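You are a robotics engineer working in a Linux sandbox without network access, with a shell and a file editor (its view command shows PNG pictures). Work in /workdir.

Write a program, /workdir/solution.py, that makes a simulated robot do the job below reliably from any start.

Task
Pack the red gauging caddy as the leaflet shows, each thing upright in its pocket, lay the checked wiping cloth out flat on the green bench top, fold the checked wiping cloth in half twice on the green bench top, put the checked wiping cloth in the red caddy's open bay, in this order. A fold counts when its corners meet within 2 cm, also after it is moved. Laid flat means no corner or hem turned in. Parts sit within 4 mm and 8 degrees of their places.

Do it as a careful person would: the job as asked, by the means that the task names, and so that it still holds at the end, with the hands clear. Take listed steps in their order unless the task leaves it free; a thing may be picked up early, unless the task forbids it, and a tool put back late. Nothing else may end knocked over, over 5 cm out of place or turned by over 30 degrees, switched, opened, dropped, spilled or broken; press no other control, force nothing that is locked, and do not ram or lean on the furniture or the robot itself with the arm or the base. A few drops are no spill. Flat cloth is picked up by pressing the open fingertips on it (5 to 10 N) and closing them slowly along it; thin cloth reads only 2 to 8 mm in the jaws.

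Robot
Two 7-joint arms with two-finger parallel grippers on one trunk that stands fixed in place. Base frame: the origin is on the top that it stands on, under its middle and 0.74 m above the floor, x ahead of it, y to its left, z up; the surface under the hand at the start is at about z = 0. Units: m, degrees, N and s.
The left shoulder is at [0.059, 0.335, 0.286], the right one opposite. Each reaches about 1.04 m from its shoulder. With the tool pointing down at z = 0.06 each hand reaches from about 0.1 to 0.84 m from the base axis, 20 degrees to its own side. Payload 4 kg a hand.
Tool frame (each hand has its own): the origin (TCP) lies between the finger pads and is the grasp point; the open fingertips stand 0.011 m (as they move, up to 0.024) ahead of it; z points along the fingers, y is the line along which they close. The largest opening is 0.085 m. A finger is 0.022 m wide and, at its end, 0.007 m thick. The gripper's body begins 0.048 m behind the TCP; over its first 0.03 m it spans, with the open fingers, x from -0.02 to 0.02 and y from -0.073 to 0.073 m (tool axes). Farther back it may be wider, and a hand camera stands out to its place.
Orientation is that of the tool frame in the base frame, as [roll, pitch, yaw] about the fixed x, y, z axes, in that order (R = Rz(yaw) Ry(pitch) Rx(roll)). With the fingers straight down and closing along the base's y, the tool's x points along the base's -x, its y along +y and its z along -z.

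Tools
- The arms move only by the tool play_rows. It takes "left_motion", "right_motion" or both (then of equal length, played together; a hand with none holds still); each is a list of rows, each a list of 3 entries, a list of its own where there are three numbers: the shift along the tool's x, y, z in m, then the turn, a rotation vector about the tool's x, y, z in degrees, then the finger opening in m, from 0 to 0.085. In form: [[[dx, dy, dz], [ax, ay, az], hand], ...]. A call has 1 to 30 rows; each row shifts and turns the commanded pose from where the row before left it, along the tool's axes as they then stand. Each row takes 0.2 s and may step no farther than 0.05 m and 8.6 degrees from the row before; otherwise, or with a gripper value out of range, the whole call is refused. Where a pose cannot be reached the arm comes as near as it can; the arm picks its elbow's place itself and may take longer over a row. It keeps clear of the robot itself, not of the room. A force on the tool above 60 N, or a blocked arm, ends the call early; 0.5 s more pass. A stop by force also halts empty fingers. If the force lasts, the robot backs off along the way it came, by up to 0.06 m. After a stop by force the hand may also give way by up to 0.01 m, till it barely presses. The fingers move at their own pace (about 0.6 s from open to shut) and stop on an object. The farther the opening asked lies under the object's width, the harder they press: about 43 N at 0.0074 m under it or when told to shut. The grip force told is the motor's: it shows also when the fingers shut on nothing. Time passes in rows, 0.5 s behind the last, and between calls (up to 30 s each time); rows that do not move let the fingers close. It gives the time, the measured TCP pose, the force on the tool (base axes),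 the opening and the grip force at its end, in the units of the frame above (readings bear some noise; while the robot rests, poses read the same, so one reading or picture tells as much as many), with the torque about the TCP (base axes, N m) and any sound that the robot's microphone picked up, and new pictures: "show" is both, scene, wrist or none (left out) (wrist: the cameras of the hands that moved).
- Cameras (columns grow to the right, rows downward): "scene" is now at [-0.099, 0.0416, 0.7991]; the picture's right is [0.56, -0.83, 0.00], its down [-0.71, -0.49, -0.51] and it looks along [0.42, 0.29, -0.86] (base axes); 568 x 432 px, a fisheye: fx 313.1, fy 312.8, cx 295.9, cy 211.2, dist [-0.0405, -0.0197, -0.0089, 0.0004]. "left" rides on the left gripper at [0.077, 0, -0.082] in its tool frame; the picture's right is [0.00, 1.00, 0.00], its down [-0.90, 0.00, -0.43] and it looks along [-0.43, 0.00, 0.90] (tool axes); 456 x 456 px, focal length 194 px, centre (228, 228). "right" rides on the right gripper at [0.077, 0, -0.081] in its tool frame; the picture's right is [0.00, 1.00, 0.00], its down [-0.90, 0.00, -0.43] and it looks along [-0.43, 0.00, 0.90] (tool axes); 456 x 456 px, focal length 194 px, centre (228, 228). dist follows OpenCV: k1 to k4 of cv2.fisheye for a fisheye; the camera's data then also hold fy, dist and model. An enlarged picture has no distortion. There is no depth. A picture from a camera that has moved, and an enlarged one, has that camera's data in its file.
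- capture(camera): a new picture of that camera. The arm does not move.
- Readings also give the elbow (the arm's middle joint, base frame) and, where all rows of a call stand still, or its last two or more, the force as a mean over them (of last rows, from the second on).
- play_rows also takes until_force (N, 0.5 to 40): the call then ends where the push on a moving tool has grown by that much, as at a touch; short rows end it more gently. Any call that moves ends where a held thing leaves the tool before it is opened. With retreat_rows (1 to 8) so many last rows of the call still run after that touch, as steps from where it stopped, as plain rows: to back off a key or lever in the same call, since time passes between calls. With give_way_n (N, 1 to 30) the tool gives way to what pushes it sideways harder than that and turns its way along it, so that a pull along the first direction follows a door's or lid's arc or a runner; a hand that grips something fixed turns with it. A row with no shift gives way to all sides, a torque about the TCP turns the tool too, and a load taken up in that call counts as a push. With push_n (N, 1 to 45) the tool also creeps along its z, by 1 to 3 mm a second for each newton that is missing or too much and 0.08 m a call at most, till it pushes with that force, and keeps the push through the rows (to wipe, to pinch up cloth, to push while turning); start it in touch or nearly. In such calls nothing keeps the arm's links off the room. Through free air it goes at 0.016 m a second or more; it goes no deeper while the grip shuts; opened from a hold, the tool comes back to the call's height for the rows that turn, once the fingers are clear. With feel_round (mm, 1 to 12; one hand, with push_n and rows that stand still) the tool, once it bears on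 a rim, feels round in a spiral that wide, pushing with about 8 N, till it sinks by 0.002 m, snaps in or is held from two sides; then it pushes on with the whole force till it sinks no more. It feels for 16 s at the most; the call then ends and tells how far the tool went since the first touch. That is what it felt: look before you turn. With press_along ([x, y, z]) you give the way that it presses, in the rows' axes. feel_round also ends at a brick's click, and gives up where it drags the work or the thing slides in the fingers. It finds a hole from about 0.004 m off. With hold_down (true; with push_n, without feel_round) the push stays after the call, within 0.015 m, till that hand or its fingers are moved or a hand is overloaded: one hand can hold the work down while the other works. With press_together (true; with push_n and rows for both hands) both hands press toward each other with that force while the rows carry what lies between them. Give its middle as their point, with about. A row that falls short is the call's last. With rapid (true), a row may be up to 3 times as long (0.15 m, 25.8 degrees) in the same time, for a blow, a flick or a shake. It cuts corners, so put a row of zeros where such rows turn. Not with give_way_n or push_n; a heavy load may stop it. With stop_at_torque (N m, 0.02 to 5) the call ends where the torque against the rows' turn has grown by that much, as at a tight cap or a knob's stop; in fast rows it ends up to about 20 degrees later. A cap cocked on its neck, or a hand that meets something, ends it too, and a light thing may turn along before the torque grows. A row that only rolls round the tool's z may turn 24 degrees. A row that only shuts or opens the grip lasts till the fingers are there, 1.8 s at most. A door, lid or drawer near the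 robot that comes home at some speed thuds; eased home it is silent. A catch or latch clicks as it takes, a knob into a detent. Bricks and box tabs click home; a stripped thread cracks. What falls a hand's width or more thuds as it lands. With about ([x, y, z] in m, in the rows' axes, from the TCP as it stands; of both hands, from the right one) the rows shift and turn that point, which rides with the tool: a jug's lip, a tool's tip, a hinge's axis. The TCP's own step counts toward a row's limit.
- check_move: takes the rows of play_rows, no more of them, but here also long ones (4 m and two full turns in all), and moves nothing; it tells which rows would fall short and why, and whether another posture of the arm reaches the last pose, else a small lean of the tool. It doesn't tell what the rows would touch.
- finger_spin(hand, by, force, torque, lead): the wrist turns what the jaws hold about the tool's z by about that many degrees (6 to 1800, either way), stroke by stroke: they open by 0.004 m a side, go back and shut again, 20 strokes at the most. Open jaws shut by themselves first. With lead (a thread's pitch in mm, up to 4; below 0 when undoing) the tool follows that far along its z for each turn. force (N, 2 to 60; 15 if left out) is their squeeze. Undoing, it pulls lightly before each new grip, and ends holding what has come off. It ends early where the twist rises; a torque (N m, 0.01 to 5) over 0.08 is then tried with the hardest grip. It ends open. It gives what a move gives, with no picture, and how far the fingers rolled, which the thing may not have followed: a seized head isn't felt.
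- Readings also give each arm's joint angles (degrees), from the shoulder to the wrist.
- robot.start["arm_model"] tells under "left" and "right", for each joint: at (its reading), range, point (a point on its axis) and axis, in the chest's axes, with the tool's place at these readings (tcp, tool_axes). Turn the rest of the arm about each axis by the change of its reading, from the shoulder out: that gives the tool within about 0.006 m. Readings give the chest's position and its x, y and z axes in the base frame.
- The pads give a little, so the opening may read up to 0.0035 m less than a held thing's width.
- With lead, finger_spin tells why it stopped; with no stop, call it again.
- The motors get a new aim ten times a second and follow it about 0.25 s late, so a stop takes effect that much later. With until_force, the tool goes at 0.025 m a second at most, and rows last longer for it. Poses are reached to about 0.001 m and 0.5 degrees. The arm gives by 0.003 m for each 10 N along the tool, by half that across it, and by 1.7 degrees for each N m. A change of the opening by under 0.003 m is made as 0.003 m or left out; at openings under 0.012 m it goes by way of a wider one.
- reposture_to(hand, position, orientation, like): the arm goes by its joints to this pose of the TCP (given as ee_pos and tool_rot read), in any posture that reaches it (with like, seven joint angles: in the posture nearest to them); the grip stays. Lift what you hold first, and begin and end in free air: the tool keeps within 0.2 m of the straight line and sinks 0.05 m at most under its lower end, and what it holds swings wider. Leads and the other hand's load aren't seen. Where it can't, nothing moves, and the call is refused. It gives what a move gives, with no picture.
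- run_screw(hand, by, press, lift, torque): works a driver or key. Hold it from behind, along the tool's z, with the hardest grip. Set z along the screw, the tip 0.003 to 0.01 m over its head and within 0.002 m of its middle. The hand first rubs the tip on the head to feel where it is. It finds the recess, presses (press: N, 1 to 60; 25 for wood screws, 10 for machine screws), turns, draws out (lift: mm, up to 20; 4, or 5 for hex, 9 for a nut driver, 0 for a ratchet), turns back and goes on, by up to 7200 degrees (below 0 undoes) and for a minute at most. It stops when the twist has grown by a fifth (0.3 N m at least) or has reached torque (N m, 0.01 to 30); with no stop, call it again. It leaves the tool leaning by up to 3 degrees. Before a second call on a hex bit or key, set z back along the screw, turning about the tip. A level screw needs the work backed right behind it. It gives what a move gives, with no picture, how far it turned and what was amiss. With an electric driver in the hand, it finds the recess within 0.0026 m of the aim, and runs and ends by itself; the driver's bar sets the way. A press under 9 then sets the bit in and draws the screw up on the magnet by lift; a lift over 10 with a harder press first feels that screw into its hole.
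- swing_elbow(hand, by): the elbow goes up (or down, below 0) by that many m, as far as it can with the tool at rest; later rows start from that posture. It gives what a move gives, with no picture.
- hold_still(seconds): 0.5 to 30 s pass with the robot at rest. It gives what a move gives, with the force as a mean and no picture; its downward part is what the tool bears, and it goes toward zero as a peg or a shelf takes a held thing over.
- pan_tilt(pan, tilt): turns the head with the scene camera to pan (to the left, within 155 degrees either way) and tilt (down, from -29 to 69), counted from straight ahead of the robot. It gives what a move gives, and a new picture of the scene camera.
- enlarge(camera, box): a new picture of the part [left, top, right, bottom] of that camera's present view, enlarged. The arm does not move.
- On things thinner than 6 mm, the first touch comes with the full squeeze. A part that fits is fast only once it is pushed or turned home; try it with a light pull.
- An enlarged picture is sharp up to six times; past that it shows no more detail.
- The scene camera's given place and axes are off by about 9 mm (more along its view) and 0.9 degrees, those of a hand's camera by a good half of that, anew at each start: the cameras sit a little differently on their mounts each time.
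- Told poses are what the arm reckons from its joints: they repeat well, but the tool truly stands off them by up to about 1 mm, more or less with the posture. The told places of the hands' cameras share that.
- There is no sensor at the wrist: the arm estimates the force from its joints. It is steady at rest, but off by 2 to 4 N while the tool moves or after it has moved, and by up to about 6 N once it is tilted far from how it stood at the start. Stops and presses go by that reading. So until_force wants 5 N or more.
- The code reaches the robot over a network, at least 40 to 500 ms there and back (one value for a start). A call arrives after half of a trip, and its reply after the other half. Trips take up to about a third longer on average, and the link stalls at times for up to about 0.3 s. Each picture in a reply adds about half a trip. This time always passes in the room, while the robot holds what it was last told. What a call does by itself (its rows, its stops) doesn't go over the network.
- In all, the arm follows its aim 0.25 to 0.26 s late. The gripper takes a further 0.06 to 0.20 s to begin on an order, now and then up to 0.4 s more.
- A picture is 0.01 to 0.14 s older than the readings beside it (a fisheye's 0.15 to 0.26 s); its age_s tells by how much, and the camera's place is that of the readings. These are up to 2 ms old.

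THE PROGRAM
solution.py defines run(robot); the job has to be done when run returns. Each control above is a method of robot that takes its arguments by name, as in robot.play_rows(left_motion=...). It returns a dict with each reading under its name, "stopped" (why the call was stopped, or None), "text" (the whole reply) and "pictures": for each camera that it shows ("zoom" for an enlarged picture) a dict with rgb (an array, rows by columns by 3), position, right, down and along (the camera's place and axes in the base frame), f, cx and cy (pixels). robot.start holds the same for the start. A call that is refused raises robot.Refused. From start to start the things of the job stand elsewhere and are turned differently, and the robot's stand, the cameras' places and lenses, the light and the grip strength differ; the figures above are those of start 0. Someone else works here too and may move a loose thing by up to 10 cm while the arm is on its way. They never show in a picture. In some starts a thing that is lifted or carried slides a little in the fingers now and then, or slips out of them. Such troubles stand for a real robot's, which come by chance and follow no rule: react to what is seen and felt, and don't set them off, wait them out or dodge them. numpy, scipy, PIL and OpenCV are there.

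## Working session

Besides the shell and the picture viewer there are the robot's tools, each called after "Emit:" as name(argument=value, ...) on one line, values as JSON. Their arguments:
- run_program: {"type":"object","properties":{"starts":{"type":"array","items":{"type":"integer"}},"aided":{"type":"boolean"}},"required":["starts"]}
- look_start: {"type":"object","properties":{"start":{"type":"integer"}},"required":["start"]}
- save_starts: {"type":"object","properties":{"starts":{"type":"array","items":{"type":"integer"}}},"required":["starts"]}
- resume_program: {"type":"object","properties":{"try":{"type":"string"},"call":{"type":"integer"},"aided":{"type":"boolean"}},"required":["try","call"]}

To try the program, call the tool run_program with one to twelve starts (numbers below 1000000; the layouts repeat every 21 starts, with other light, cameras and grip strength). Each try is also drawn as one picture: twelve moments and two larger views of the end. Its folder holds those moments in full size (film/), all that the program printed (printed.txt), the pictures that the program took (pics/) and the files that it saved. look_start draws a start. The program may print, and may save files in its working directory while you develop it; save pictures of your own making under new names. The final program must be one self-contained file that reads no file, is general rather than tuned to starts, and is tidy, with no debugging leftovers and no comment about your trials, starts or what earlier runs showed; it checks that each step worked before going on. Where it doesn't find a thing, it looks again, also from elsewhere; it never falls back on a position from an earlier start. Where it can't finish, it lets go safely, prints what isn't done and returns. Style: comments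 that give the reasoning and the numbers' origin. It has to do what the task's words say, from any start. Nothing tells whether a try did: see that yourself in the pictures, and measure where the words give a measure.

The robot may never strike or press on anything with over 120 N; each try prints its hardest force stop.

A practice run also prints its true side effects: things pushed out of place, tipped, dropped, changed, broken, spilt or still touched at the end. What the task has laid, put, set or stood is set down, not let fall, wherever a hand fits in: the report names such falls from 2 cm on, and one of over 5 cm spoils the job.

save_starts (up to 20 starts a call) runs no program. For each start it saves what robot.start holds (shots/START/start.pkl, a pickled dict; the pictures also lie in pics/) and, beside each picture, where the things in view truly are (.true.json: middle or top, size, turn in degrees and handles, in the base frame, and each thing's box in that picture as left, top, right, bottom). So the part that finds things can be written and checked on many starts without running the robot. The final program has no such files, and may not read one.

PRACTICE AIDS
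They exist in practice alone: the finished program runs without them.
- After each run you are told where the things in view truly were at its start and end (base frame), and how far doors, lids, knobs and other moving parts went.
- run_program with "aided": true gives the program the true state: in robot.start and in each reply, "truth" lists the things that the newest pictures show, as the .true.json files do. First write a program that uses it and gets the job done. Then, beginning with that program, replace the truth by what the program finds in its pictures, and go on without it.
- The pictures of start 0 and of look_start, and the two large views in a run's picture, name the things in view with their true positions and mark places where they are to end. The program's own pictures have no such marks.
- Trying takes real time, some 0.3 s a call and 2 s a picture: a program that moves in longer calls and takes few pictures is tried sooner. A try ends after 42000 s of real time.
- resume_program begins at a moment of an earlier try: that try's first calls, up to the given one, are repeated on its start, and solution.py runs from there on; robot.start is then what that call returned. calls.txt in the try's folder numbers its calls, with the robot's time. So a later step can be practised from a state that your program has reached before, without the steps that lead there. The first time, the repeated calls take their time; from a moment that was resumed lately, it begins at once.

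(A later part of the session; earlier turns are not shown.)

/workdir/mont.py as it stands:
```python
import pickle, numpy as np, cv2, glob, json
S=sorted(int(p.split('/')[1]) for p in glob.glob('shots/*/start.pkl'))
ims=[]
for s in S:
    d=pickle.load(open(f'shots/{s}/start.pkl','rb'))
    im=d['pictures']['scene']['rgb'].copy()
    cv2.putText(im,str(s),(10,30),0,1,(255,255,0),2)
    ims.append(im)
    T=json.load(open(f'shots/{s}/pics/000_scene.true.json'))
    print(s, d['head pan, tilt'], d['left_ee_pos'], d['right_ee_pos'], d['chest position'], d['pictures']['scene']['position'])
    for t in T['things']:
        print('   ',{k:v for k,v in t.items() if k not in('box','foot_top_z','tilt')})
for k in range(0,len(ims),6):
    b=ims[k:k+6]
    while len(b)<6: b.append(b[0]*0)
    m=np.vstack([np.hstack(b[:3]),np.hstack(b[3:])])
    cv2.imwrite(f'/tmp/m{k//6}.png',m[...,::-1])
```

View /tmp/m0.png

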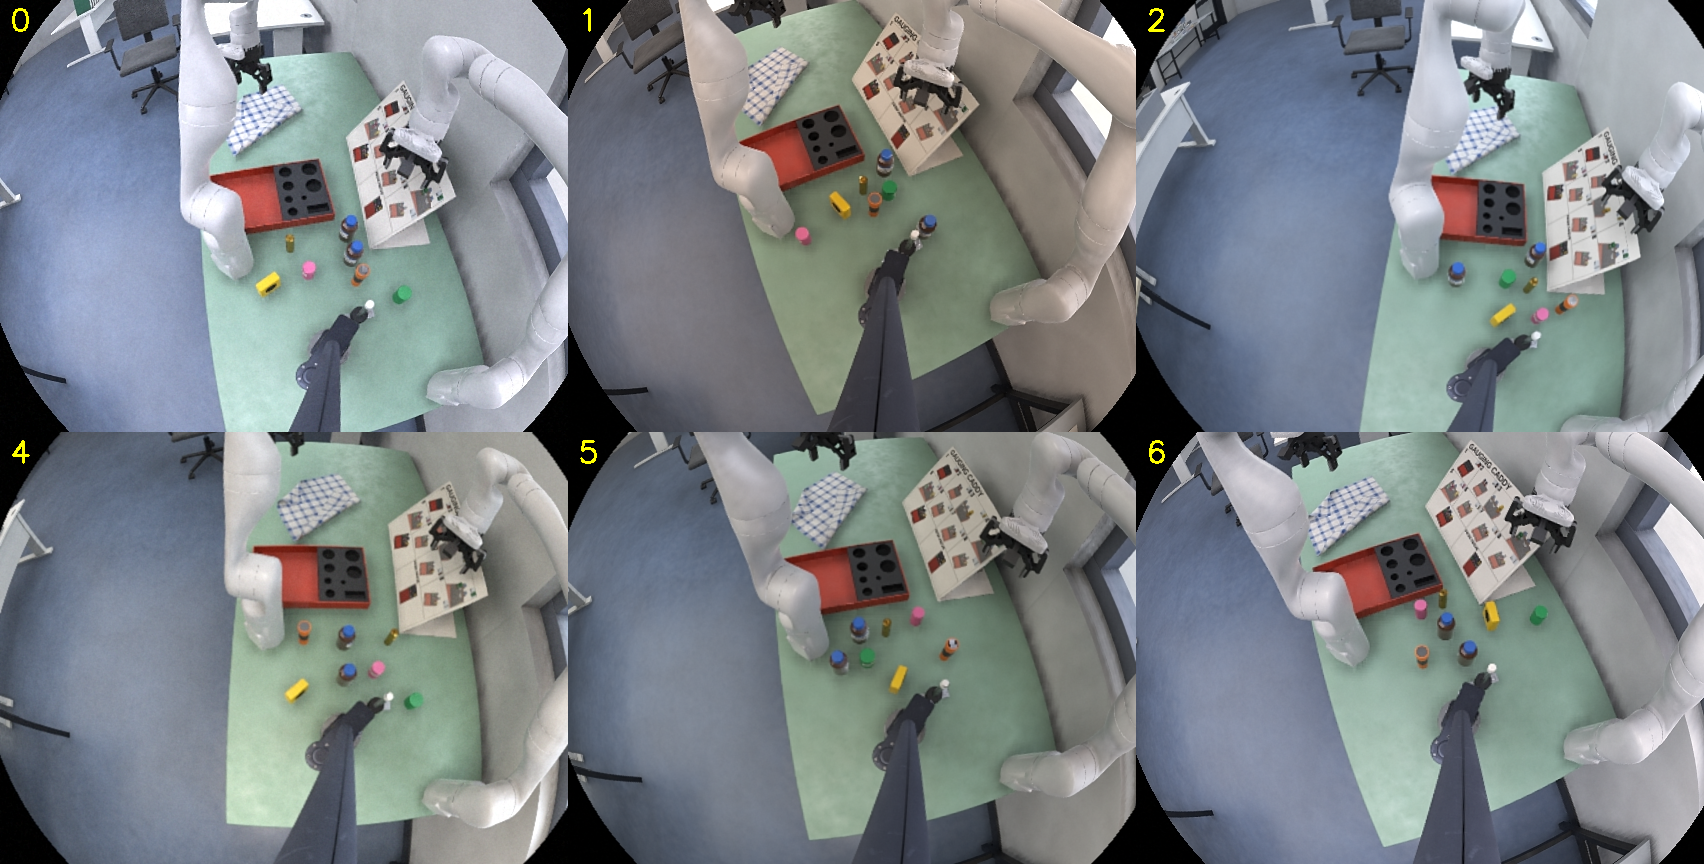

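View /tmp/m1.png

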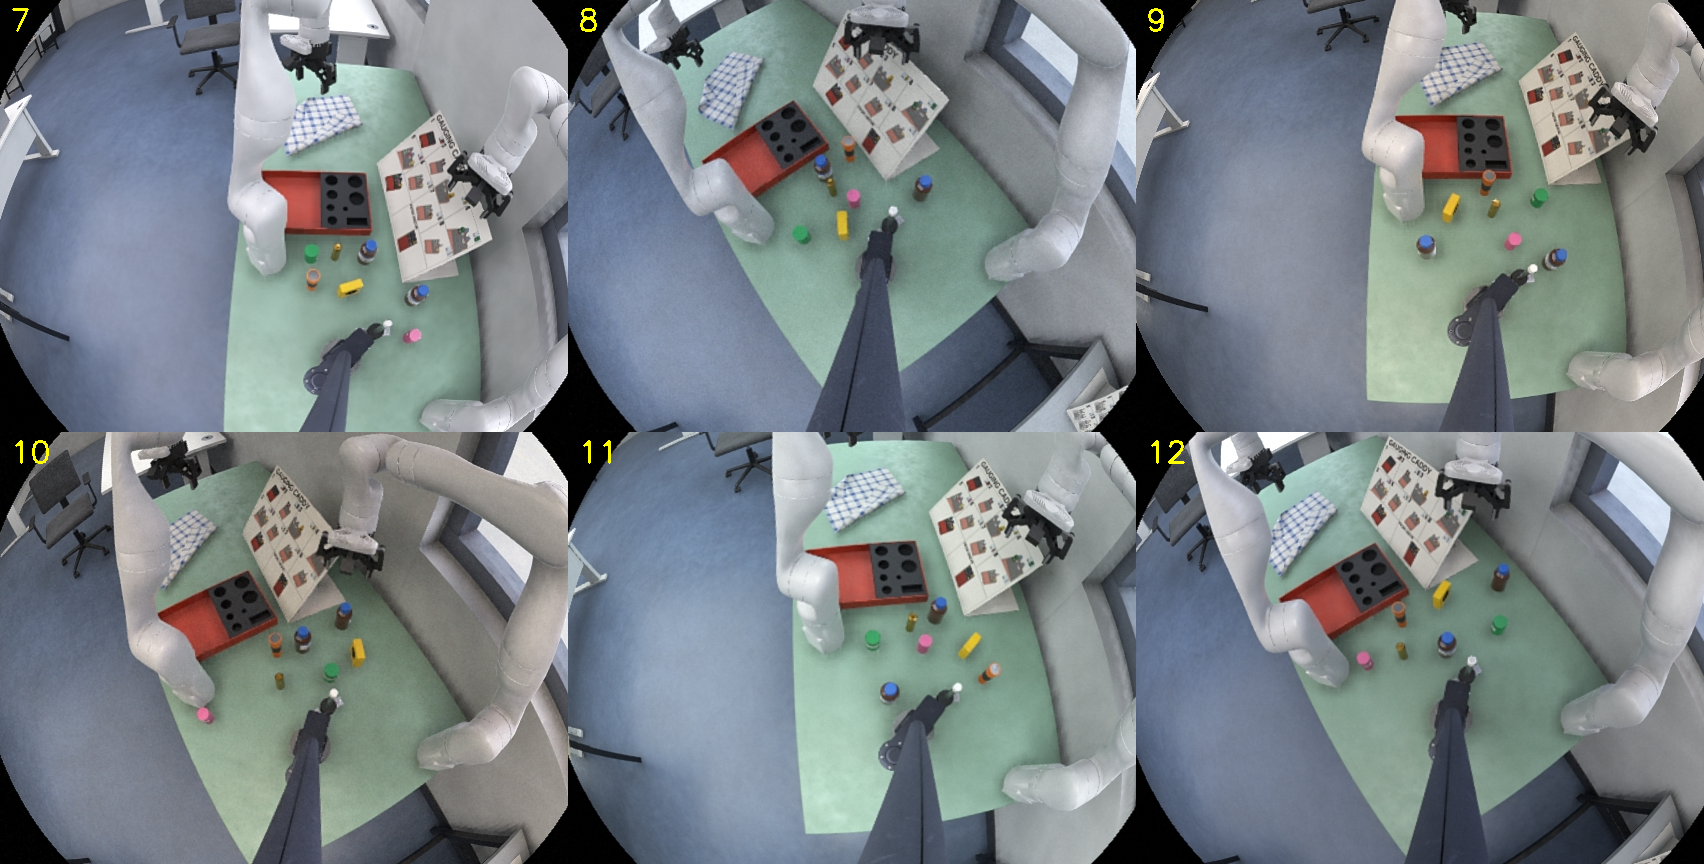

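View /tmp/m2.png

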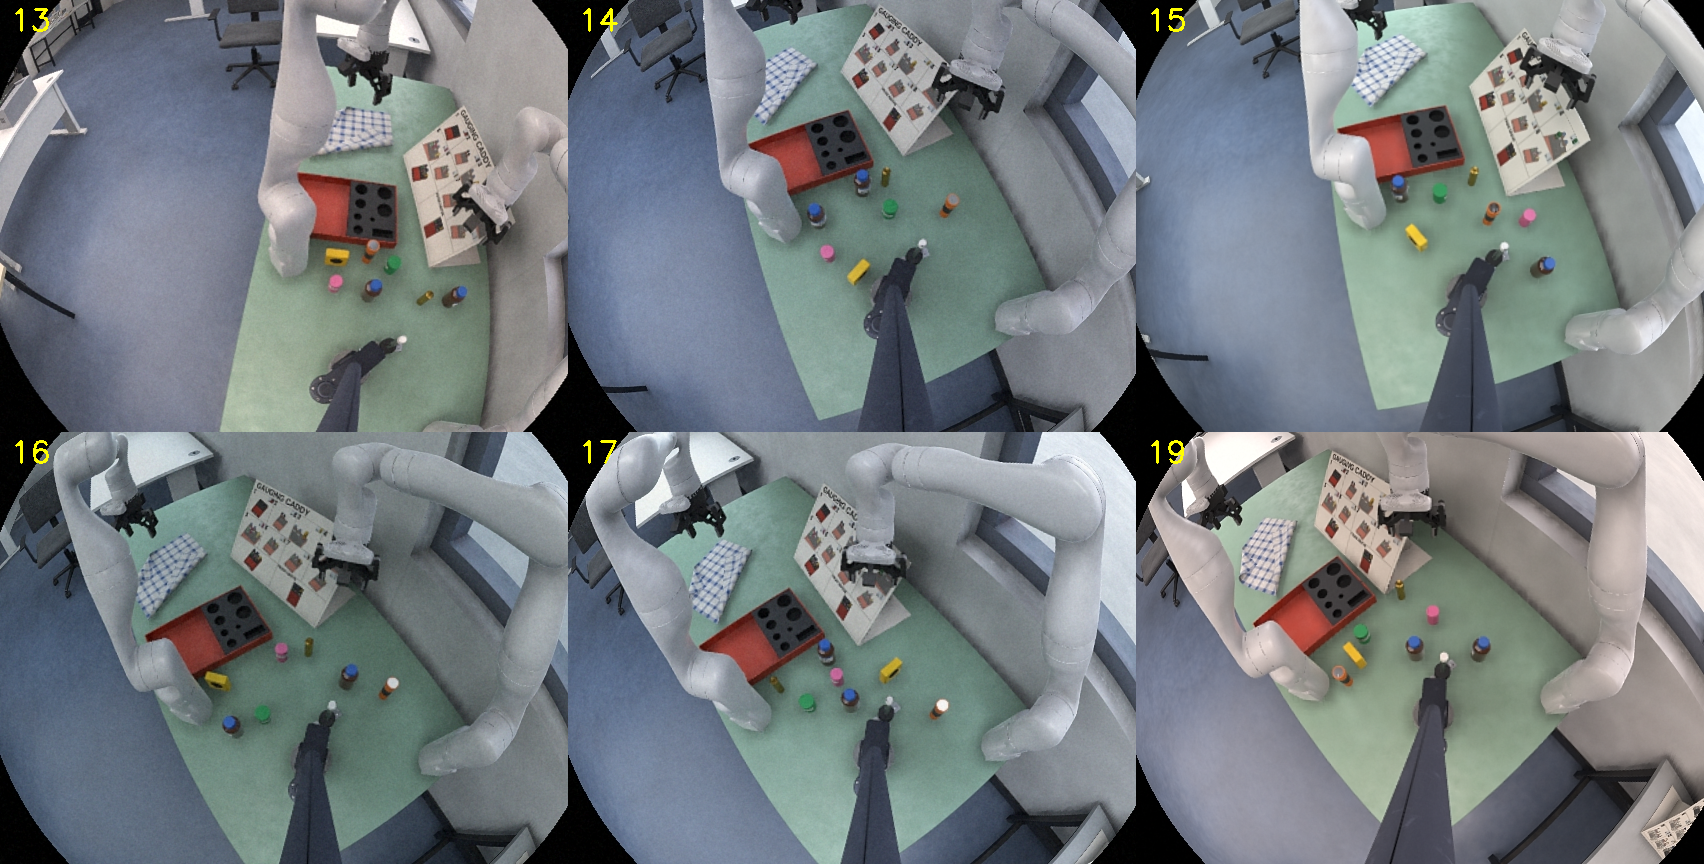

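```bash
cd /workdir; for n in "cloth" "leaflet" "gauging caddy" "thermometer" "bench" "dip tape"; do grep "$n" /tmp/truth.txt | cut -c1-330; done
```

```text
    {'name': 'checked wiping cloth', 'centre': [0.543, 0.629, 0.004], 'corners': [[0.657, 0.514, 0.004], [0.751, 0.679, 0.001], [0.438, 0.734, 0.011], [0.331, 0.567, 0.014]], 'top_z': 0.026, 'own_corners': [[0.499, 0.669, 0.002], [0.331, 0.567, 0.014], [0.634, 0.62, 0.002], [0.751, 0.679, 0.001]], 'lies_open': 0.69}
    {'name': 'checked wiping cloth', 'centre': [0.512, 0.63, 0.004], 'corners': [[0.643, 0.534, 0.004], [0.711, 0.711, 0.001], [0.392, 0.718, 0.011], [0.312, 0.537, 0.014]], 'top_z': 0.026, 'own_corners': [[0.464, 0.663, 0.002], [0.312, 0.537, 0.014], [0.604, 0.635, 0.002], [0.711, 0.711, 0.001]], 'lies_open': 0.69}
    {'name': 'checked wiping cloth', 'centre': [0.519, 0.596, 0.004], 'corners': [[0.648, 0.497, 0.004], [0.719, 0.673, 0.001], [0.4, 0.685, 0.011], [0.317, 0.506, 0.014]], 'top_z': 0.026, 'own_corners': [[0.47, 0.629, 0.002], [0.317, 0.506, 0.014], [0.61, 0.599, 0.002], [0.719, 0.673, 0.001]], 'lies_open': 0.69}
    {'name': 'checked wiping cloth', 'centre': [0.536, 0.587, 0.004], 'corners': [[0.663, 0.487, 0.004], [0.737, 0.661, 0.001], [0.419, 0.678, 0.011], [0.333, 0.5, 0.014]], 'top_z': 0.026, 'own_corners': [[0.488, 0.621, 0.002], [0.333, 0.5, 0.014], [0.628, 0.589, 0.002], [0.737, 0.661, 0.001]], 'lies_open': 0.7}
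    {'name': 'checked wiping cloth', 'centre': [0.508, 0.621, 0.004], 'corners': [[0.653, 0.549, 0.005], [0.69, 0.735, 0.001], [0.375, 0.686, 0.011], [0.327, 0.494, 0.014]], 'top_z': 0.026, 'own_corners': [[0.455, 0.645, 0.002], [0.327, 0.494, 0.014], [0.597, 0.643, 0.002], [0.69, 0.735, 0.001]], 'lies_open': 0.69}
    {'name': 'checked wiping cloth', 'centre': [0.489, 0.629, 0.004], 'corners': [[0.587, 0.5, 0.004], [0.702, 0.651, 0.001], [0.398, 0.746, 0.011], [0.271, 0.594, 0.014]], 'top_z': 0.026, 'own_corners': [[0.451, 0.673, 0.002], [0.271, 0.594, 0.014], [0.578, 0.61, 0.002], [0.702, 0.651, 0.001]], 'lies_open': 0.69}
    {'name': 'checked wiping cloth', 'centre': [0.55, 0.611, 0.004], 'corners': [[0.658, 0.491, 0.004], [0.76, 0.651, 0.001], [0.45, 0.721, 0.011], [0.335, 0.559, 0.014]], 'top_z': 0.026, 'own_corners': [[0.509, 0.653, 0.002], [0.335, 0.559, 0.014], [0.64, 0.598, 0.002], [0.76, 0.651, 0.001]], 'lies_open': 0.7}
    {'name': 'checked wiping cloth', 'centre': [0.547, 0.611, 0.004], 'corners': [[0.682, 0.52, 0.004], [0.742, 0.7, 0.001], [0.424, 0.692, 0.011], [0.351, 0.508, 0.014]], 'top_z': 0.026, 'own_corners': [[0.497, 0.641, 0.002], [0.351, 0.508, 0.014], [0.639, 0.62, 0.002], [0.742, 0.7, 0.001]], 'lies_open': 0.7}
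    {'name': 'checked wiping cloth', 'centre': [0.549, 0.588, 0.004], 'corners': [[0.669, 0.479, 0.004], [0.755, 0.648, 0.001], [0.439, 0.688, 0.011], [0.34, 0.516, 0.014]], 'top_z': 0.026, 'own_corners': [[0.504, 0.626, 0.002], [0.34, 0.516, 0.014], [0.641, 0.584, 0.002], [0.755, 0.648, 0.001]], 'lies_open': 0.69}
    {'name': 'checked wiping cloth', 'centre': [0.543, 0.649, 0.004], 'corners': [[0.656, 0.533, 0.004], [0.752, 0.697, 0.001], [0.438, 0.754, 0.011], [0.33, 0.588, 0.014]], 'top_z': 0.026, 'own_corners': [[0.5, 0.689, 0.002], [0.33, 0.588, 0.014], [0.634, 0.639, 0.002], [0.752, 0.697, 0.001]], 'lies_open': 0.69}
    {'name': 'checked wiping cloth', 'centre': [0.553, 0.616, 0.004], 'corners': [[0.667, 0.501, 0.004], [0.761, 0.666, 0.001], [0.448, 0.721, 0.011], [0.341, 0.554, 0.014]], 'top_z': 0.026, 'own_corners': [[0.51, 0.656, 0.002], [0.341, 0.554, 0.014], [0.644, 0.607, 0.002], [0.761, 0.666, 0.001]], 'lies_open': 0.69}
    {'name': 'checked wiping cloth', 'centre': [0.521, 0.656, 0.004], 'corners': [[0.621, 0.529, 0.004], [0.733, 0.682, 0.001], [0.428, 0.772, 0.011], [0.303, 0.618, 0.014]], 'top_z': 0.026, 'own_corners': [[0.482, 0.7, 0.002], [0.303, 0.618, 0.014], [0.61, 0.639, 0.002], [0.733, 0.682, 0.001]], 'lies_open': 0.69}
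    {'name': 'checked wiping cloth', 'centre': [0.525, 0.609, 0.004], 'corners': [[0.607, 0.469, 0.005], [0.739, 0.605, 0.001], [0.449, 0.736, 0.011], [0.304, 0.601, 0.014]], 'top_z': 0.026, 'own_corners': [[0.493, 0.657, 0.002], [0.304, 0.601, 0.014], [0.611, 0.578, 0.002], [0.739, 0.605, 0.001]], 'lies_open': 0.69}
    {'name': 'checked wiping cloth', 'centre': [0.525, 0.646, 0.004], 'corners': [[0.652, 0.544, 0.004], [0.727, 0.718, 0.001], [0.409, 0.738, 0.011], [0.321, 0.561, 0.014]], 'top_z': 0.026, 'own_corners': [[0.478, 0.68, 0.002], [0.321, 0.561, 0.014], [0.617, 0.647, 0.002], [0.727, 0.718, 0.001]], 'lies_open': 0.69}
    {'name': 'checked wiping cloth', 'centre': [0.554, 0.628, 0.004], 'corners': [[0.683, 0.529, 0.004], [0.754, 0.705, 0.001], [0.436, 0.718, 0.011], [0.352, 0.539, 0.014]], 'top_z': 0.026, 'own_corners': [[0.506, 0.661, 0.002], [0.352, 0.539, 0.014], [0.646, 0.632, 0.002], [0.754, 0.705, 0.001]], 'lies_open': 0.7}
    {'name': 'checked wiping cloth', 'centre': [0.501, 0.638, 0.004], 'corners': [[0.601, 0.511, 0.004], [0.714, 0.664, 0.001], [0.408, 0.753, 0.011], [0.283, 0.6, 0.014]], 'top_z': 0.026, 'own_corners': [[0.462, 0.682, 0.002], [0.283, 0.6, 0.014], [0.59, 0.621, 0.002], [0.714, 0.664, 0.001]], 'lies_open': 0.69}
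    {'name': 'checked wiping cloth', 'centre': [0.515, 0.634, 0.004], 'corners': [[0.645, 0.538, 0.004], [0.714, 0.715, 0.001], [0.396, 0.722, 0.011], [0.315, 0.542, 0.014]], 'top_z': 0.026, 'own_corners': [[0.467, 0.667, 0.002], [0.315, 0.542, 0.014], [0.606, 0.639, 0.002], [0.714, 0.715, 0.001]], 'lies_open': 0.7}
    {'name': 'checked wiping cloth', 'centre': [0.52, 0.634, 0.004], 'corners': [[0.66, 0.55, 0.004], [0.711, 0.733, 0.001], [0.393, 0.71, 0.011], [0.33, 0.522, 0.014]], 'top_z': 0.026, 'own_corners': [[0.469, 0.662, 0.002], [0.33, 0.522, 0.014], [0.611, 0.647, 0.002], [0.711, 0.733, 0.001]], 'lies_open': 0.69}
    {'name': 'leaflet', 'centre': [0.519, 0.106, 0.133], 'size': [0.42, 0.193, 0.265], 'yaw': -142.0}
    {'name': 'leaflet', 'centre': [0.533, 0.13, 0.133], 'size': [0.42, 0.193, 0.265], 'yaw': -134.0}
    {'name': 'leaflet', 'centre': [0.489, 0.114, 0.133], 'size': [0.42, 0.193, 0.265], 'yaw': -136.0}
    {'name': 'leaflet', 'centre': [0.548, 0.133, 0.133], 'size': [0.42, 0.193, 0.265], 'yaw': -139.0}
    {'name': 'leaflet', 'centre': [0.581, 0.189, 0.133], 'size': [0.42, 0.193, 0.265], 'yaw': -135.0}
    {'name': 'leaflet', 'centre': [0.533, 0.155, 0.133], 'size': [0.42, 0.193, 0.265], 'yaw': -134.0}
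    {'name': 'leaflet', 'centre': [0.484, 0.115, 0.133], 'size': [0.42, 0.193, 0.265], 'yaw': -130.0}
    {'name': 'leaflet', 'centre': [0.462, 0.079, 0.133], 'size': [0.42, 0.193, 0.265], 'yaw': -138.0}
    {'name': 'leaflet', 'centre': [0.598, 0.18, 0.133], 'size': [0.42, 0.193, 0.265], 'yaw': -131.0}
    {'name': 'leaflet', 'centre': [0.549, 0.217, 0.133], 'size': [0.42, 0.193, 0.265], 'yaw': -139.0}
    {'name': 'leaflet', 'centre': [0.563, 0.16, 0.133], 'size': [0.42, 0.193, 0.265], 'yaw': -132.0}
    {'name': 'leaflet', 'centre': [0.553, 0.225, 0.133], 'size': [0.42, 0.193, 0.265], 'yaw': -133.0}
    {'name': 'leaflet', 'centre': [0.563, 0.187, 0.133], 'size': [0.42, 0.193, 0.265], 'yaw': -125.0}
    {'name': 'leaflet', 'centre': [0.593, 0.222, 0.133], 'size': [0.42, 0.193, 0.265], 'yaw': -128.0}
    {'name': 'leaflet', 'centre': [0.514, 0.101, 0.133], 'size': [0.42, 0.193, 0.265], 'yaw': -138.0}
    {'name': 'leaflet', 'centre': [0.572, 0.194, 0.133], 'size': [0.42, 0.193, 0.265], 'yaw': -123.0}
    {'name': 'leaflet', 'centre': [0.524, 0.15, 0.133], 'size': [0.42, 0.193, 0.265], 'yaw': -139.0}
    {'name': 'leaflet', 'centre': [0.555, 0.248, 0.133], 'size': [0.42, 0.193, 0.265], 'yaw': -133.0}
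    {'name': 'gauging caddy', 'centre': [0.269, 0.375, 0.019], 'size': [0.202, 0.344, 0.038], 'yaw': -135.0}
    {'name': 'gauging caddy', 'centre': [0.269, 0.375, 0.019], 'size': [0.202, 0.344, 0.038], 'yaw': -135.0}
    {'name': 'gauging caddy', 'centre': [0.269, 0.375, 0.019], 'size': [0.202, 0.344, 0.038], 'yaw': -135.0}
    {'name': 'gauging caddy', 'centre': [0.269, 0.375, 0.019], 'size': [0.202, 0.344, 0.038], 'yaw': -135.0}
    {'name': 'gauging caddy', 'centre': [0.269, 0.375, 0.019], 'size': [0.202, 0.344, 0.038], 'yaw': -135.0}
    {'name': 'gauging caddy', 'centre': [0.269, 0.375, 0.019], 'size': [0.202, 0.344, 0.038], 'yaw': -135.0}
    {'name': 'gauging caddy', 'centre': [0.269, 0.375, 0.019], 'size': [0.202, 0.344, 0.038], 'yaw': -135.0}
    {'name': 'gauging caddy', 'centre': [0.269, 0.375, 0.019], 'size': [0.202, 0.344, 0.038], 'yaw': -135.0}
    {'name': 'gauging caddy', 'centre': [0.269, 0.375, 0.019], 'size': [0.202, 0.344, 0.038], 'yaw': -135.0}
    {'name': 'gauging caddy', 'centre': [0.269, 0.375, 0.019], 'size': [0.202, 0.344, 0.038], 'yaw': -135.0}
    {'name': 'gauging caddy', 'centre': [0.269, 0.375, 0.019], 'size': [0.202, 0.344, 0.038], 'yaw': -135.0}
    {'name': 'gauging caddy', 'centre': [0.269, 0.375, 0.019], 'size': [0.202, 0.344, 0.038], 'yaw': -135.0}
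    {'name': 'gauging caddy', 'centre': [0.269, 0.375, 0.019], 'size': [0.202, 0.344, 0.038], 'yaw': -135.0}
    {'name': 'gauging caddy', 'centre': [0.269, 0.375, 0.019], 'size': [0.202, 0.344, 0.038], 'yaw': -135.0}
    {'name': 'gauging caddy', 'centre': [0.269, 0.375, 0.019], 'size': [0.202, 0.344, 0.038], 'yaw': -135.0}
    {'name': 'gauging caddy', 'centre': [0.269, 0.375, 0.019], 'size': [0.202, 0.344, 0.038], 'yaw': -135.0}
    {'name': 'gauging caddy', 'centre': [0.269, 0.375, 0.019], 'size': [0.202, 0.344, 0.038], 'yaw': -135.0}
    {'name': 'gauging caddy', 'centre': [0.269, 0.375, 0.019], 'size': [0.202, 0.344, 0.038], 'yaw': -135.0}
    {'name': 'cased thermometer', 'centre': [0.117, -0.018, 0.072], 'size': [0.018, 0.018, 0.136], 'yaw': -135.0}
    {'name': 'cased thermometer', 'centre': [0.117, -0.018, 0.072], 'size': [0.018, 0.018, 0.136], 'yaw': -135.0}
    {'name': 'cased thermometer', 'centre': [0.117, -0.018, 0.072], 'size': [0.018, 0.018, 0.136], 'yaw': -135.0}
    {'name': 'cased thermometer', 'centre': [0.117, -0.018, 0.072], 'size': [0.018, 0.018, 0.136], 'yaw': -135.0}
    {'name': 'cased thermometer', 'centre': [0.117, -0.018, 0.072], 'size': [0.018, 0.018, 0.136], 'yaw': -135.0}
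    {'name': 'cased thermometer', 'centre': [0.117, -0.018, 0.072], 'size': [0.018, 0.018, 0.136], 'yaw': -135.0}
    {'name': 'cased thermometer', 'centre': [0.117, -0.018, 0.072], 'size': [0.018, 0.018, 0.136], 'yaw': -135.0}
    {'name': 'cased thermometer', 'centre': [0.117, -0.018, 0.072], 'size': [0.018, 0.018, 0.136], 'yaw': -135.0}
    {'name': 'cased thermometer', 'centre': [0.117, -0.018, 0.072], 'size': [0.018, 0.018, 0.136], 'yaw': -135.0}
    {'name': 'cased thermometer', 'centre': [0.117, -0.018, 0.072], 'size': [0.018, 0.018, 0.136], 'yaw': -135.0}
    {'name': 'cased thermometer', 'centre': [0.117, -0.018, 0.072], 'size': [0.018, 0.018, 0.136], 'yaw': -135.0}
    {'name': 'cased thermometer', 'centre': [0.117, -0.018, 0.072], 'size': [0.018, 0.018, 0.136], 'yaw': -135.0}
    {'name': 'cased thermometer', 'centre': [0.117, -0.018, 0.072], 'size': [0.018, 0.018, 0.136], 'yaw': -135.0}
    {'name': 'cased thermometer', 'centre': [0.117, -0.018, 0.072], 'size': [0.018, 0.018, 0.136], 'yaw': -135.0}
    {'name': 'cased thermometer', 'centre': [0.117, -0.018, 0.072], 'size': [0.018, 0.018, 0.136], 'yaw': -135.0}
    {'name': 'cased thermometer', 'centre': [0.117, -0.018, 0.072], 'size': [0.018, 0.018, 0.136], 'yaw': -135.0}
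    {'name': 'cased thermometer', 'centre': [0.117, -0.018, 0.072], 'size': [0.018, 0.018, 0.136], 'yaw': -135.0}
    {'name': 'cased thermometer', 'centre': [0.117, -0.018, 0.072], 'size': [0.018, 0.018, 0.136], 'yaw': -135.0}
    {'name': 'green bench top', 'top': [0.403, 0.304, 0.0], 'size': [1.48, 0.7], 'yaw': -135.0}
    {'name': 'green bench top', 'top': [0.403, 0.304, 0.0], 'size': [1.48, 0.7], 'yaw': -135.0}
    {'name': 'green bench top', 'top': [0.403, 0.304, 0.0], 'size': [1.48, 0.7], 'yaw': -135.0}
    {'name': 'green bench top', 'top': [0.403, 0.304, 0.0], 'size': [1.48, 0.7], 'yaw': -135.0}
    {'name': 'green bench top', 'top': [0.403, 0.304, 0.0], 'size': [1.48, 0.7], 'yaw': -135.0}
    {'name': 'green bench top', 'top': [0.403, 0.304, 0.0], 'size': [1.48, 0.7], 'yaw': -135.0}
    {'name': 'green bench top', 'top': [0.403, 0.304, 0.0], 'size': [1.48, 0.7], 'yaw': -135.0}
    {'name': 'green bench top', 'top': [0.403, 0.304, 0.0], 'size': [1.48, 0.7], 'yaw': -135.0}
    {'name': 'green bench top', 'top': [0.403, 0.304, 0.0], 'size': [1.48, 0.7], 'yaw': -135.0}
    {'name': 'green bench top', 'top': [0.403, 0.304, 0.0], 'size': [1.48, 0.7], 'yaw': -135.0}
    {'name': 'green bench top', 'top': [0.403, 0.304, 0.0], 'size': [1.48, 0.7], 'yaw': -135.0}
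    {'name': 'green bench top', 'top': [0.403, 0.304, 0.0], 'size': [1.48, 0.7], 'yaw': -135.0}
    {'name': 'green bench top', 'top': [0.403, 0.304, 0.0], 'size': [1.48, 0.7], 'yaw': -135.0}
    {'name': 'green bench top', 'top': [0.403, 0.304, 0.0], 'size': [1.48, 0.7], 'yaw': -135.0}
    {'name': 'green bench top', 'top': [0.403, 0.304, 0.0], 'size': [1.48, 0.7], 'yaw': -135.0}
    {'name': 'green bench top', 'top': [0.403, 0.304, 0.0], 'size': [1.48, 0.7], 'yaw': -135.0}
    {'name': 'green bench top', 'top': [0.403, 0.304, 0.0], 'size': [1.48, 0.7], 'yaw': -135.0}
    {'name': 'green bench top', 'top': [0.403, 0.304, 0.0], 'size': [1.48, 0.7], 'yaw': -135.0}
    {'name': 'dip tape', 'centre': [0.052, 0.214, 0.032], 'size': [0.024, 0.06, 0.064], 'yaw': -108.0}
    {'name': 'dip tape', 'centre': [0.153, 0.183, 0.032], 'size': [0.024, 0.06, 0.064], 'yaw': 154.0}
    {'name': 'dip tape', 'centre': [0.121, 0.073, 0.032], 'size': [0.024, 0.06, 0.064], 'yaw': 85.0}
    {'name': 'dip tape', 'centre': [-0.004, 0.152, 0.032], 'size': [0.024, 0.06, 0.064], 'yaw': -93.0}
    {'name': 'dip tape', 'centre': [0.094, 0.08, 0.032], 'size': [0.024, 0.06, 0.064], 'yaw': 100.0}
    {'name': 'dip tape', 'centre': [0.285, 0.028, 0.032], 'size': [0.024, 0.06, 0.064], 'yaw': -54.0}
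    {'name': 'dip tape', 'centre': [0.148, 0.112, 0.032], 'size': [0.024, 0.06, 0.064], 'yaw': 62.0}
    {'name': 'dip tape', 'centre': [0.093, 0.098, 0.032], 'size': [0.024, 0.06, 0.064], 'yaw': -76.0}
    {'name': 'dip tape', 'centre': [0.125, 0.231, 0.032], 'size': [0.024, 0.06, 0.064], 'yaw': -72.0}
    {'name': 'dip tape', 'centre': [0.277, -0.058, 0.032], 'size': [0.024, 0.06, 0.064], 'yaw': -68.0}
    {'name': 'dip tape', 'centre': [0.269, 0.01, 0.032], 'size': [0.024, 0.06, 0.064], 'yaw': 86.0}
    {'name': 'dip tape', 'centre': [0.319, 0.089, 0.032], 'size': [0.024, 0.06, 0.064], 'yaw': -109.0}
    {'name': 'dip tape', 'centre': [0.158, 0.255, 0.032], 'size': [0.024, 0.06, 0.064], 'yaw': 46.0}
    {'name': 'dip tape', 'centre': [0.019, 0.093, 0.032], 'size': [0.024, 0.06, 0.064], 'yaw': -107.0}
    {'name': 'dip tape', 'centre': [0.057, 0.176, 0.032], 'size': [0.024, 0.06, 0.064], 'yaw': -18.0}
    {'name': 'dip tape', 'centre': [0.14, 0.284, 0.032], 'size': [0.024, 0.06, 0.064], 'yaw': 1.0}
    {'name': 'dip tape', 'centre': [0.229, -0.015, 0.032], 'size': [0.024, 0.06, 0.064], 'yaw': 49.0}
    {'name': 'dip tape', 'centre': [0.14, 0.213, 0.032], 'size': [0.024, 0.06, 0.064], 'yaw': -45.0}
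```

Emit:
save_starts(starts=[20,21,22,24,39,42,45,60,1003,1018])

```text
shots/20: start.pkl, pics/000_scene.true.json, pics/000_right.true.json, pics/000_left.true.json
shots/21: start.pkl, pics/000_scene.true.json, pics/000_right.true.json, pics/000_left.true.json
shots/22: start.pkl, pics/000_scene.true.json, pics/000_right.true.json, pics/000_left.true.json
shots/24: start.pkl, pics/000_scene.true.json, pics/000_right.true.json, pics/000_left.true.json
shots/39: start.pkl, pics/000_scene.true.json, pics/000_right.true.json, pics/000_left.true.json
shots/42: start.pkl, pics/000_scene.true.json, pics/000_right.true.json, pics/000_left.true.json
shots/45: start.pkl, pics/000_scene.true.json, pics/000_right.true.json, pics/000_left.true.json
shots/60: start.pkl, pics/000_scene.true.json, pics/000_right.true.json, pics/000_left.true.json
shots/1003: start.pkl, pics/000_scene.true.json, pics/000_right.true.json, pics/000_left.true.json
shots/1018: start.pkl, pics/000_scene.true.json, pics/000_right.true.json, pics/000_left.true.json
```

```bash
cd /workdir; python3 mont.py > /tmp/truth.txt; python3 - <<'E'
import json,glob,numpy as np
S=sorted(int(p.split('/')[1]) for p in glob.glob('shots/*/start.pkl'))
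for s in S:
    if s<19 and s not in (0,1): continue
    T=json.load(open(f'shots/{s}/pics/000_scene.true.json'))
    print(s,s%21,[ (t['name'][:7],t['centre'][:2]) for t in T['things'] if 'centre' in t and t['name'] in('dip tape','leaflet','checked wiping cloth','gauging caddy','dip weight')])
E
python3 - <<'E'
import json,glob,numpy as np,cv2
# plan view of all layouts
S=sorted(int(p.split('/')[1]) for p in glob.glob('/workdir/shots/*/start.pkl'))
sc=900
im=np.full((1200,1300,3),255,np.uint8)
def P(x,y): return (int(900-y*sc),int(950-x*sc))
def rect(c,sz,yaw,col,th=1):
    a=np.radians(yaw);u=np.array([np.cos(a),np.sin(a)]);v=np.array([-u[1],u[0]])
    pts=[np.array(c[:2])+i*u*sz[0]/2+j*v*sz[1]/2 for i,j in((1,1),(1,-1),(-1,-1),(-1,1))]
    cv2.polylines(im,[np.array([P(*p) for p in pts])],True,col,th)
for s in S:
    T=json.load(open(f'/workdir/shots/{s}/pics/000_scene.true.json'))
    for t in T['things']:
        n=t['name']
        if 'cloth' in n:
            cv2.polylines(im,[np.array([P(*p[:2]) for p in t['corners']])],True,(255,0,0),1)
        elif 'top' in t: rect(t['top'],t['size'],t['yaw'],(0,160,0),2)
        elif n in('leaflet','gauging caddy','dip tape'): rect(t['centre'],t['size'],t['yaw'],(0,0,200) if n!='leaflet' else (120,120,120))
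        else: cv2.circle(im,P(*t['centre'][:2]),int(t['size'][0]/2*sc),(0,0,0),1)
for p in((0,0),(0.06,0.335),(0.06,-0.335)): cv2.circle(im,P(*p),40,(255,0,255),2)
for g in np.arange(-0.4,1.2,0.2):
    cv2.putText(im,'%.1f'%g,P(g,0.98),0,0.5,(0,0,0));cv2.putText(im,'%.1f'%g,P(-0.25,g),0,0.5,(0,0,0))
cv2.imwrite('/tmp/plan.png',im)
E
```

```text
0 0 [('dip tap', [0.052, 0.214]), ('dip wei', [0.173, 0.233]), ('checked', [0.543, 0.629]), ('leaflet', [0.519, 0.106]), ('gauging', [0.269, 0.375])]
1 1 [('dip tap', [0.153, 0.183]), ('dip wei', [0.225, 0.148]), ('checked', [0.512, 0.63]), ('leaflet', [0.533, 0.13]), ('gauging', [0.269, 0.375])]
19 19 [('dip tap', [0.14, 0.213]), ('dip wei', [0.337, 0.11]), ('checked', [0.52, 0.634]), ('leaflet', [0.555, 0.248]), ('gauging', [0.269, 0.375])]
20 20 [('dip tap', [0.276, 0.138]), ('dip wei', [0.126, 0.237]), ('checked', [0.528, 0.59]), ('leaflet', [0.545, 0.137]), ('gauging', [0.269, 0.375])]
21 0 [('dip tap', [0.052, 0.214]), ('dip wei', [0.173, 0.233]), ('checked', [0.543, 0.629]), ('leaflet', [0.519, 0.106]), ('gauging', [0.269, 0.375])]
22 1 [('dip tap', [0.153, 0.183]), ('dip wei', [0.225, 0.148]), ('checked', [0.512, 0.63]), ('leaflet', [0.533, 0.13]), ('gauging', [0.269, 0.375])]
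24 3 [('dip tap', [0.037, 0.139]), ('dip wei', [0.044, 0.22]), ('checked', [0.477, 0.625]), ('leaflet', [0.479, 0.175]), ('gauging', [0.269, 0.375])]
39 18 [('dip tap', [0.125, 0.218]), ('dip wei', [0.058, 0.053]), ('checked', [0.558, 0.614]), ('leaflet', [0.472, 0.167]), ('gauging', [0.269, 0.375])]
42 0 [('dip tap', [0.052, 0.214]), ('dip wei', [0.173, 0.233]), ('checked', [0.543, 0.629]), ('leaflet', [0.519, 0.106]), ('gauging', [0.269, 0.375])]
45 3 [('dip tap', [0.037, 0.139]), ('dip wei', [0.044, 0.22]), ('checked', [0.477, 0.625]), ('leaflet', [0.479, 0.175]), ('gauging', [0.269, 0.375])]
60 18 [('dip tap', [0.125, 0.218]), ('dip wei', [0.058, 0.053]), ('checked', [0.558, 0.614]), ('leaflet', [0.472, 0.167]), ('gauging', [0.269, 0.375])]
1003 16 [('dip tap', [0.14, 0.284]), ('dip wei', [0.294, 0.071]), ('checked', [0.501, 0.638]), ('gauging', [0.269, 0.375]), ('leaflet', [0.572, 0.194])]
1018 10 [('dip tap', [0.277, -0.058]), ('dip wei', [0.139, 0.119]), ('checked', [0.543, 0.649]), ('leaflet', [0.549, 0.217]), ('gauging', [0.269, 0.375])]Traceback (most recent call last):
  File "<stdin>", line 3, in <module>
  File "<stdin>", line 3, in <genexpr>
ValueError: invalid literal for int() with base 10: 'workdir'
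```

View /tmp/plan.png

```text
The path /tmp/plan.png does not exist. Please provide a valid path.
```

```bash
cd /workdir; cat > plan.py <<'E'
import json,glob,numpy as np,cv2
# plan view of all layouts
S=sorted(int(p.split('/')[1]) for p in glob.glob('shots/*/start.pkl'))
sc=800
im=np.full((1200,1300,3),255,np.uint8)
def P(x,y): return (int(900-y*sc),int(950-x*sc))
def rect(c,sz,yaw,col,th=1):
    a=np.radians(yaw);u=np.array([np.cos(a),np.sin(a)]);v=np.array([-u[1],u[0]])
    pts=[np.array(c[:2])+i*u*sz[0]/2+j*v*sz[1]/2 for i,j in((1,1),(1,-1),(-1,-1),(-1,1))]
    cv2.polylines(im,[np.array([P(*p) for p in pts])],True,col,th)
for s in S:
    T=json.load(open(f'/workdir/shots/{s}/pics/000_scene.true.json'))
    for t in T['things']:
        n=t['name']
        if 'cloth' in n:
            cv2.polylines(im,[np.array([P(*p[:2]) for p in t['corners']])],True,(255,0,0),1)
        elif 'top' in t: rect(t['top'],t['size'],t['yaw'],(0,160,0),2)
        elif n in('leaflet','gauging caddy','dip tape'): rect(t['centre'],t['size'],t['yaw'],(0,0,200) if n!='leaflet' else (120,120,120))
        else: cv2.circle(im,P(*t['centre'][:2]),int(t['size'][0]/2*sc),(0,0,0),1)
for p in((0,0),(0.06,0.335),(0.06,-0.335)): cv2.circle(im,P(*p),40,(255,0,255),2)
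for g in np.arange(-0.4,1.2,0.2):
    cv2.putText(im,'%.1f'%g,P(g,1.1),0,0.5,(0,0,0));cv2.putText(im,'%.1f'%g,P(-0.28,g),0,0.5,(0,0,0))
cv2.imwrite('/tmp/plan.png',im)
E
python3 plan.py
```

```text
(no output)
```

View /tmp/plan.png

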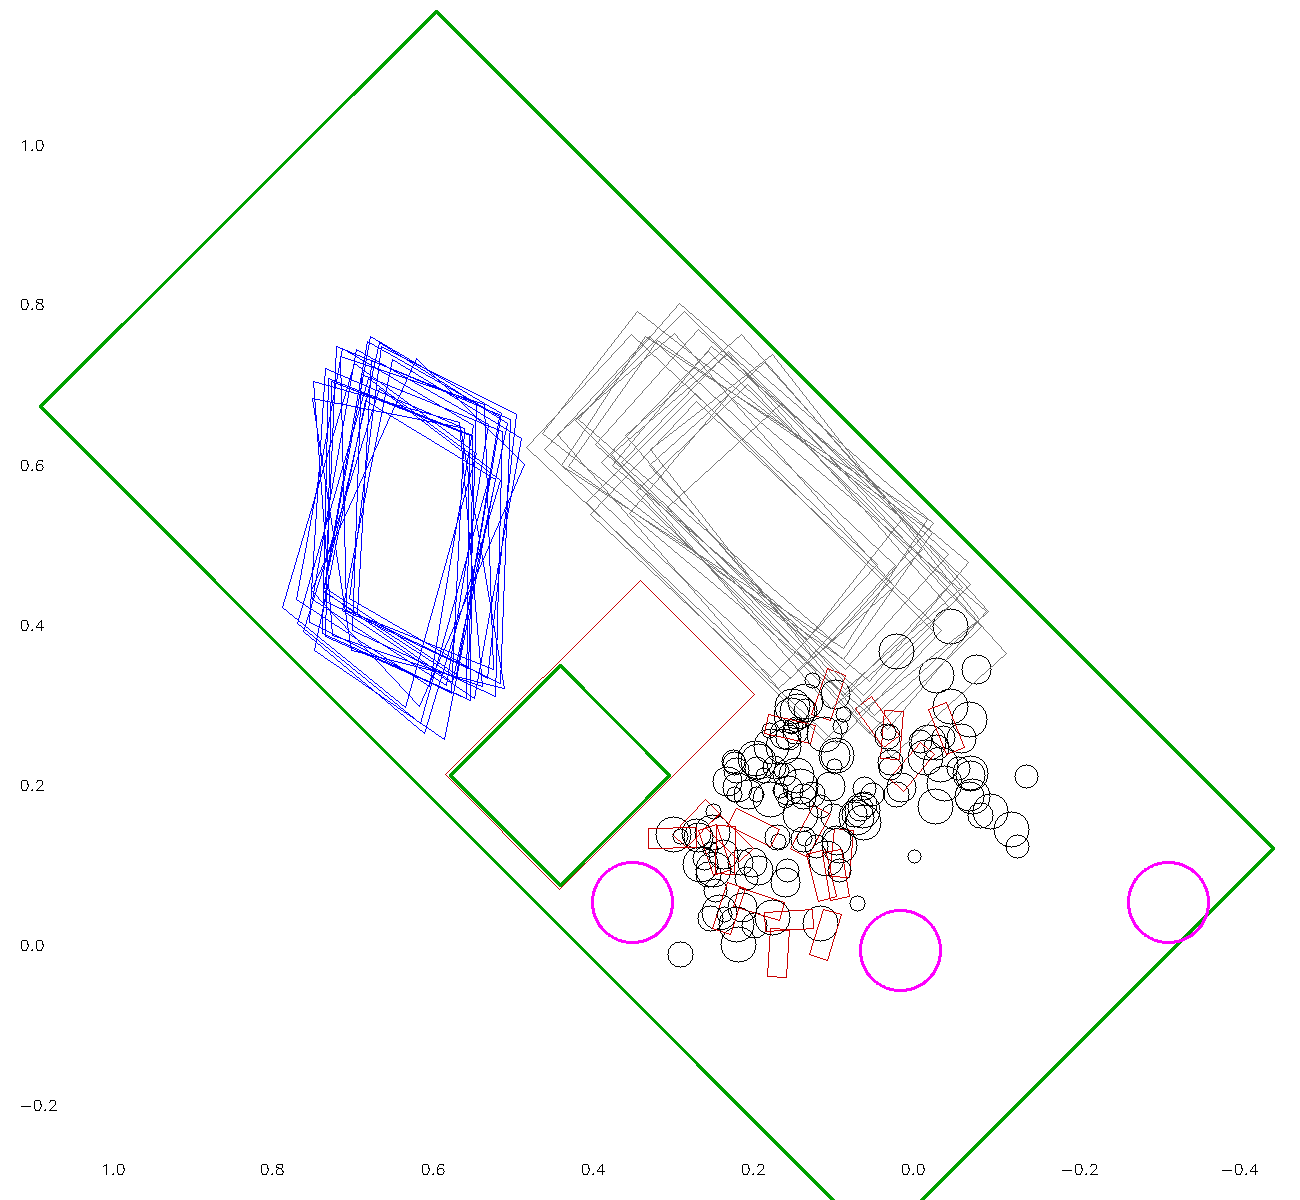

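```bash
cd /workdir; cat > solution.py <<'E'
import numpy as np, time
from scipy.spatial.transform import Rotation as Rot
def run(robot):
    print([m for m in dir(robot) if not m.startswith('_')])
    r=robot.enlarge(camera='scene',box=[250,10,390,190]); print(r['text']); print({k:v for k,v in r['pictures']['zoom'].items() if k!='rgb'}, r['pictures']['zoom']['rgb'].shape)
    r=robot.pan_tilt(pan=15,tilt=50); print(r['text'])
    r=robot.play_rows(right_motion=[[[0.02,-0.04,-0.015],[0,0,0],0.085]]*7,show='both'); print(r['text']); print(r.keys())
    r=robot.enlarge(camera='scene',box=[230,110,400,300])
    r=robot.enlarge(camera='scene',box=[260,130,350,220])
    r=robot.enlarge(camera='left',box=[200,100,400,300]);print({k:v for k,v in r['pictures']['zoom'].items() if k!='rgb'}, r['pictures']['zoom']['rgb'].shape)
    r=robot.check_move(left_motion=[[[0.1,-0.2,0.1],[0,0,0],0.085],[[0.1,-0.1,0.0],[0,0,0],0.085],[[0.1,-0.1,0.0],[0,0,0],0.085]]); print(r)
    r=robot.pan_tilt(pan=45,tilt=69)
    r=robot.enlarge(camera='scene',box=[250,190,450,380])
    r=robot.enlarge(camera='scene',box=[240,90,390,200])
    r=robot.enlarge(camera='scene',box=[260,20,380,120])
E
```

```text
(no output)
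```

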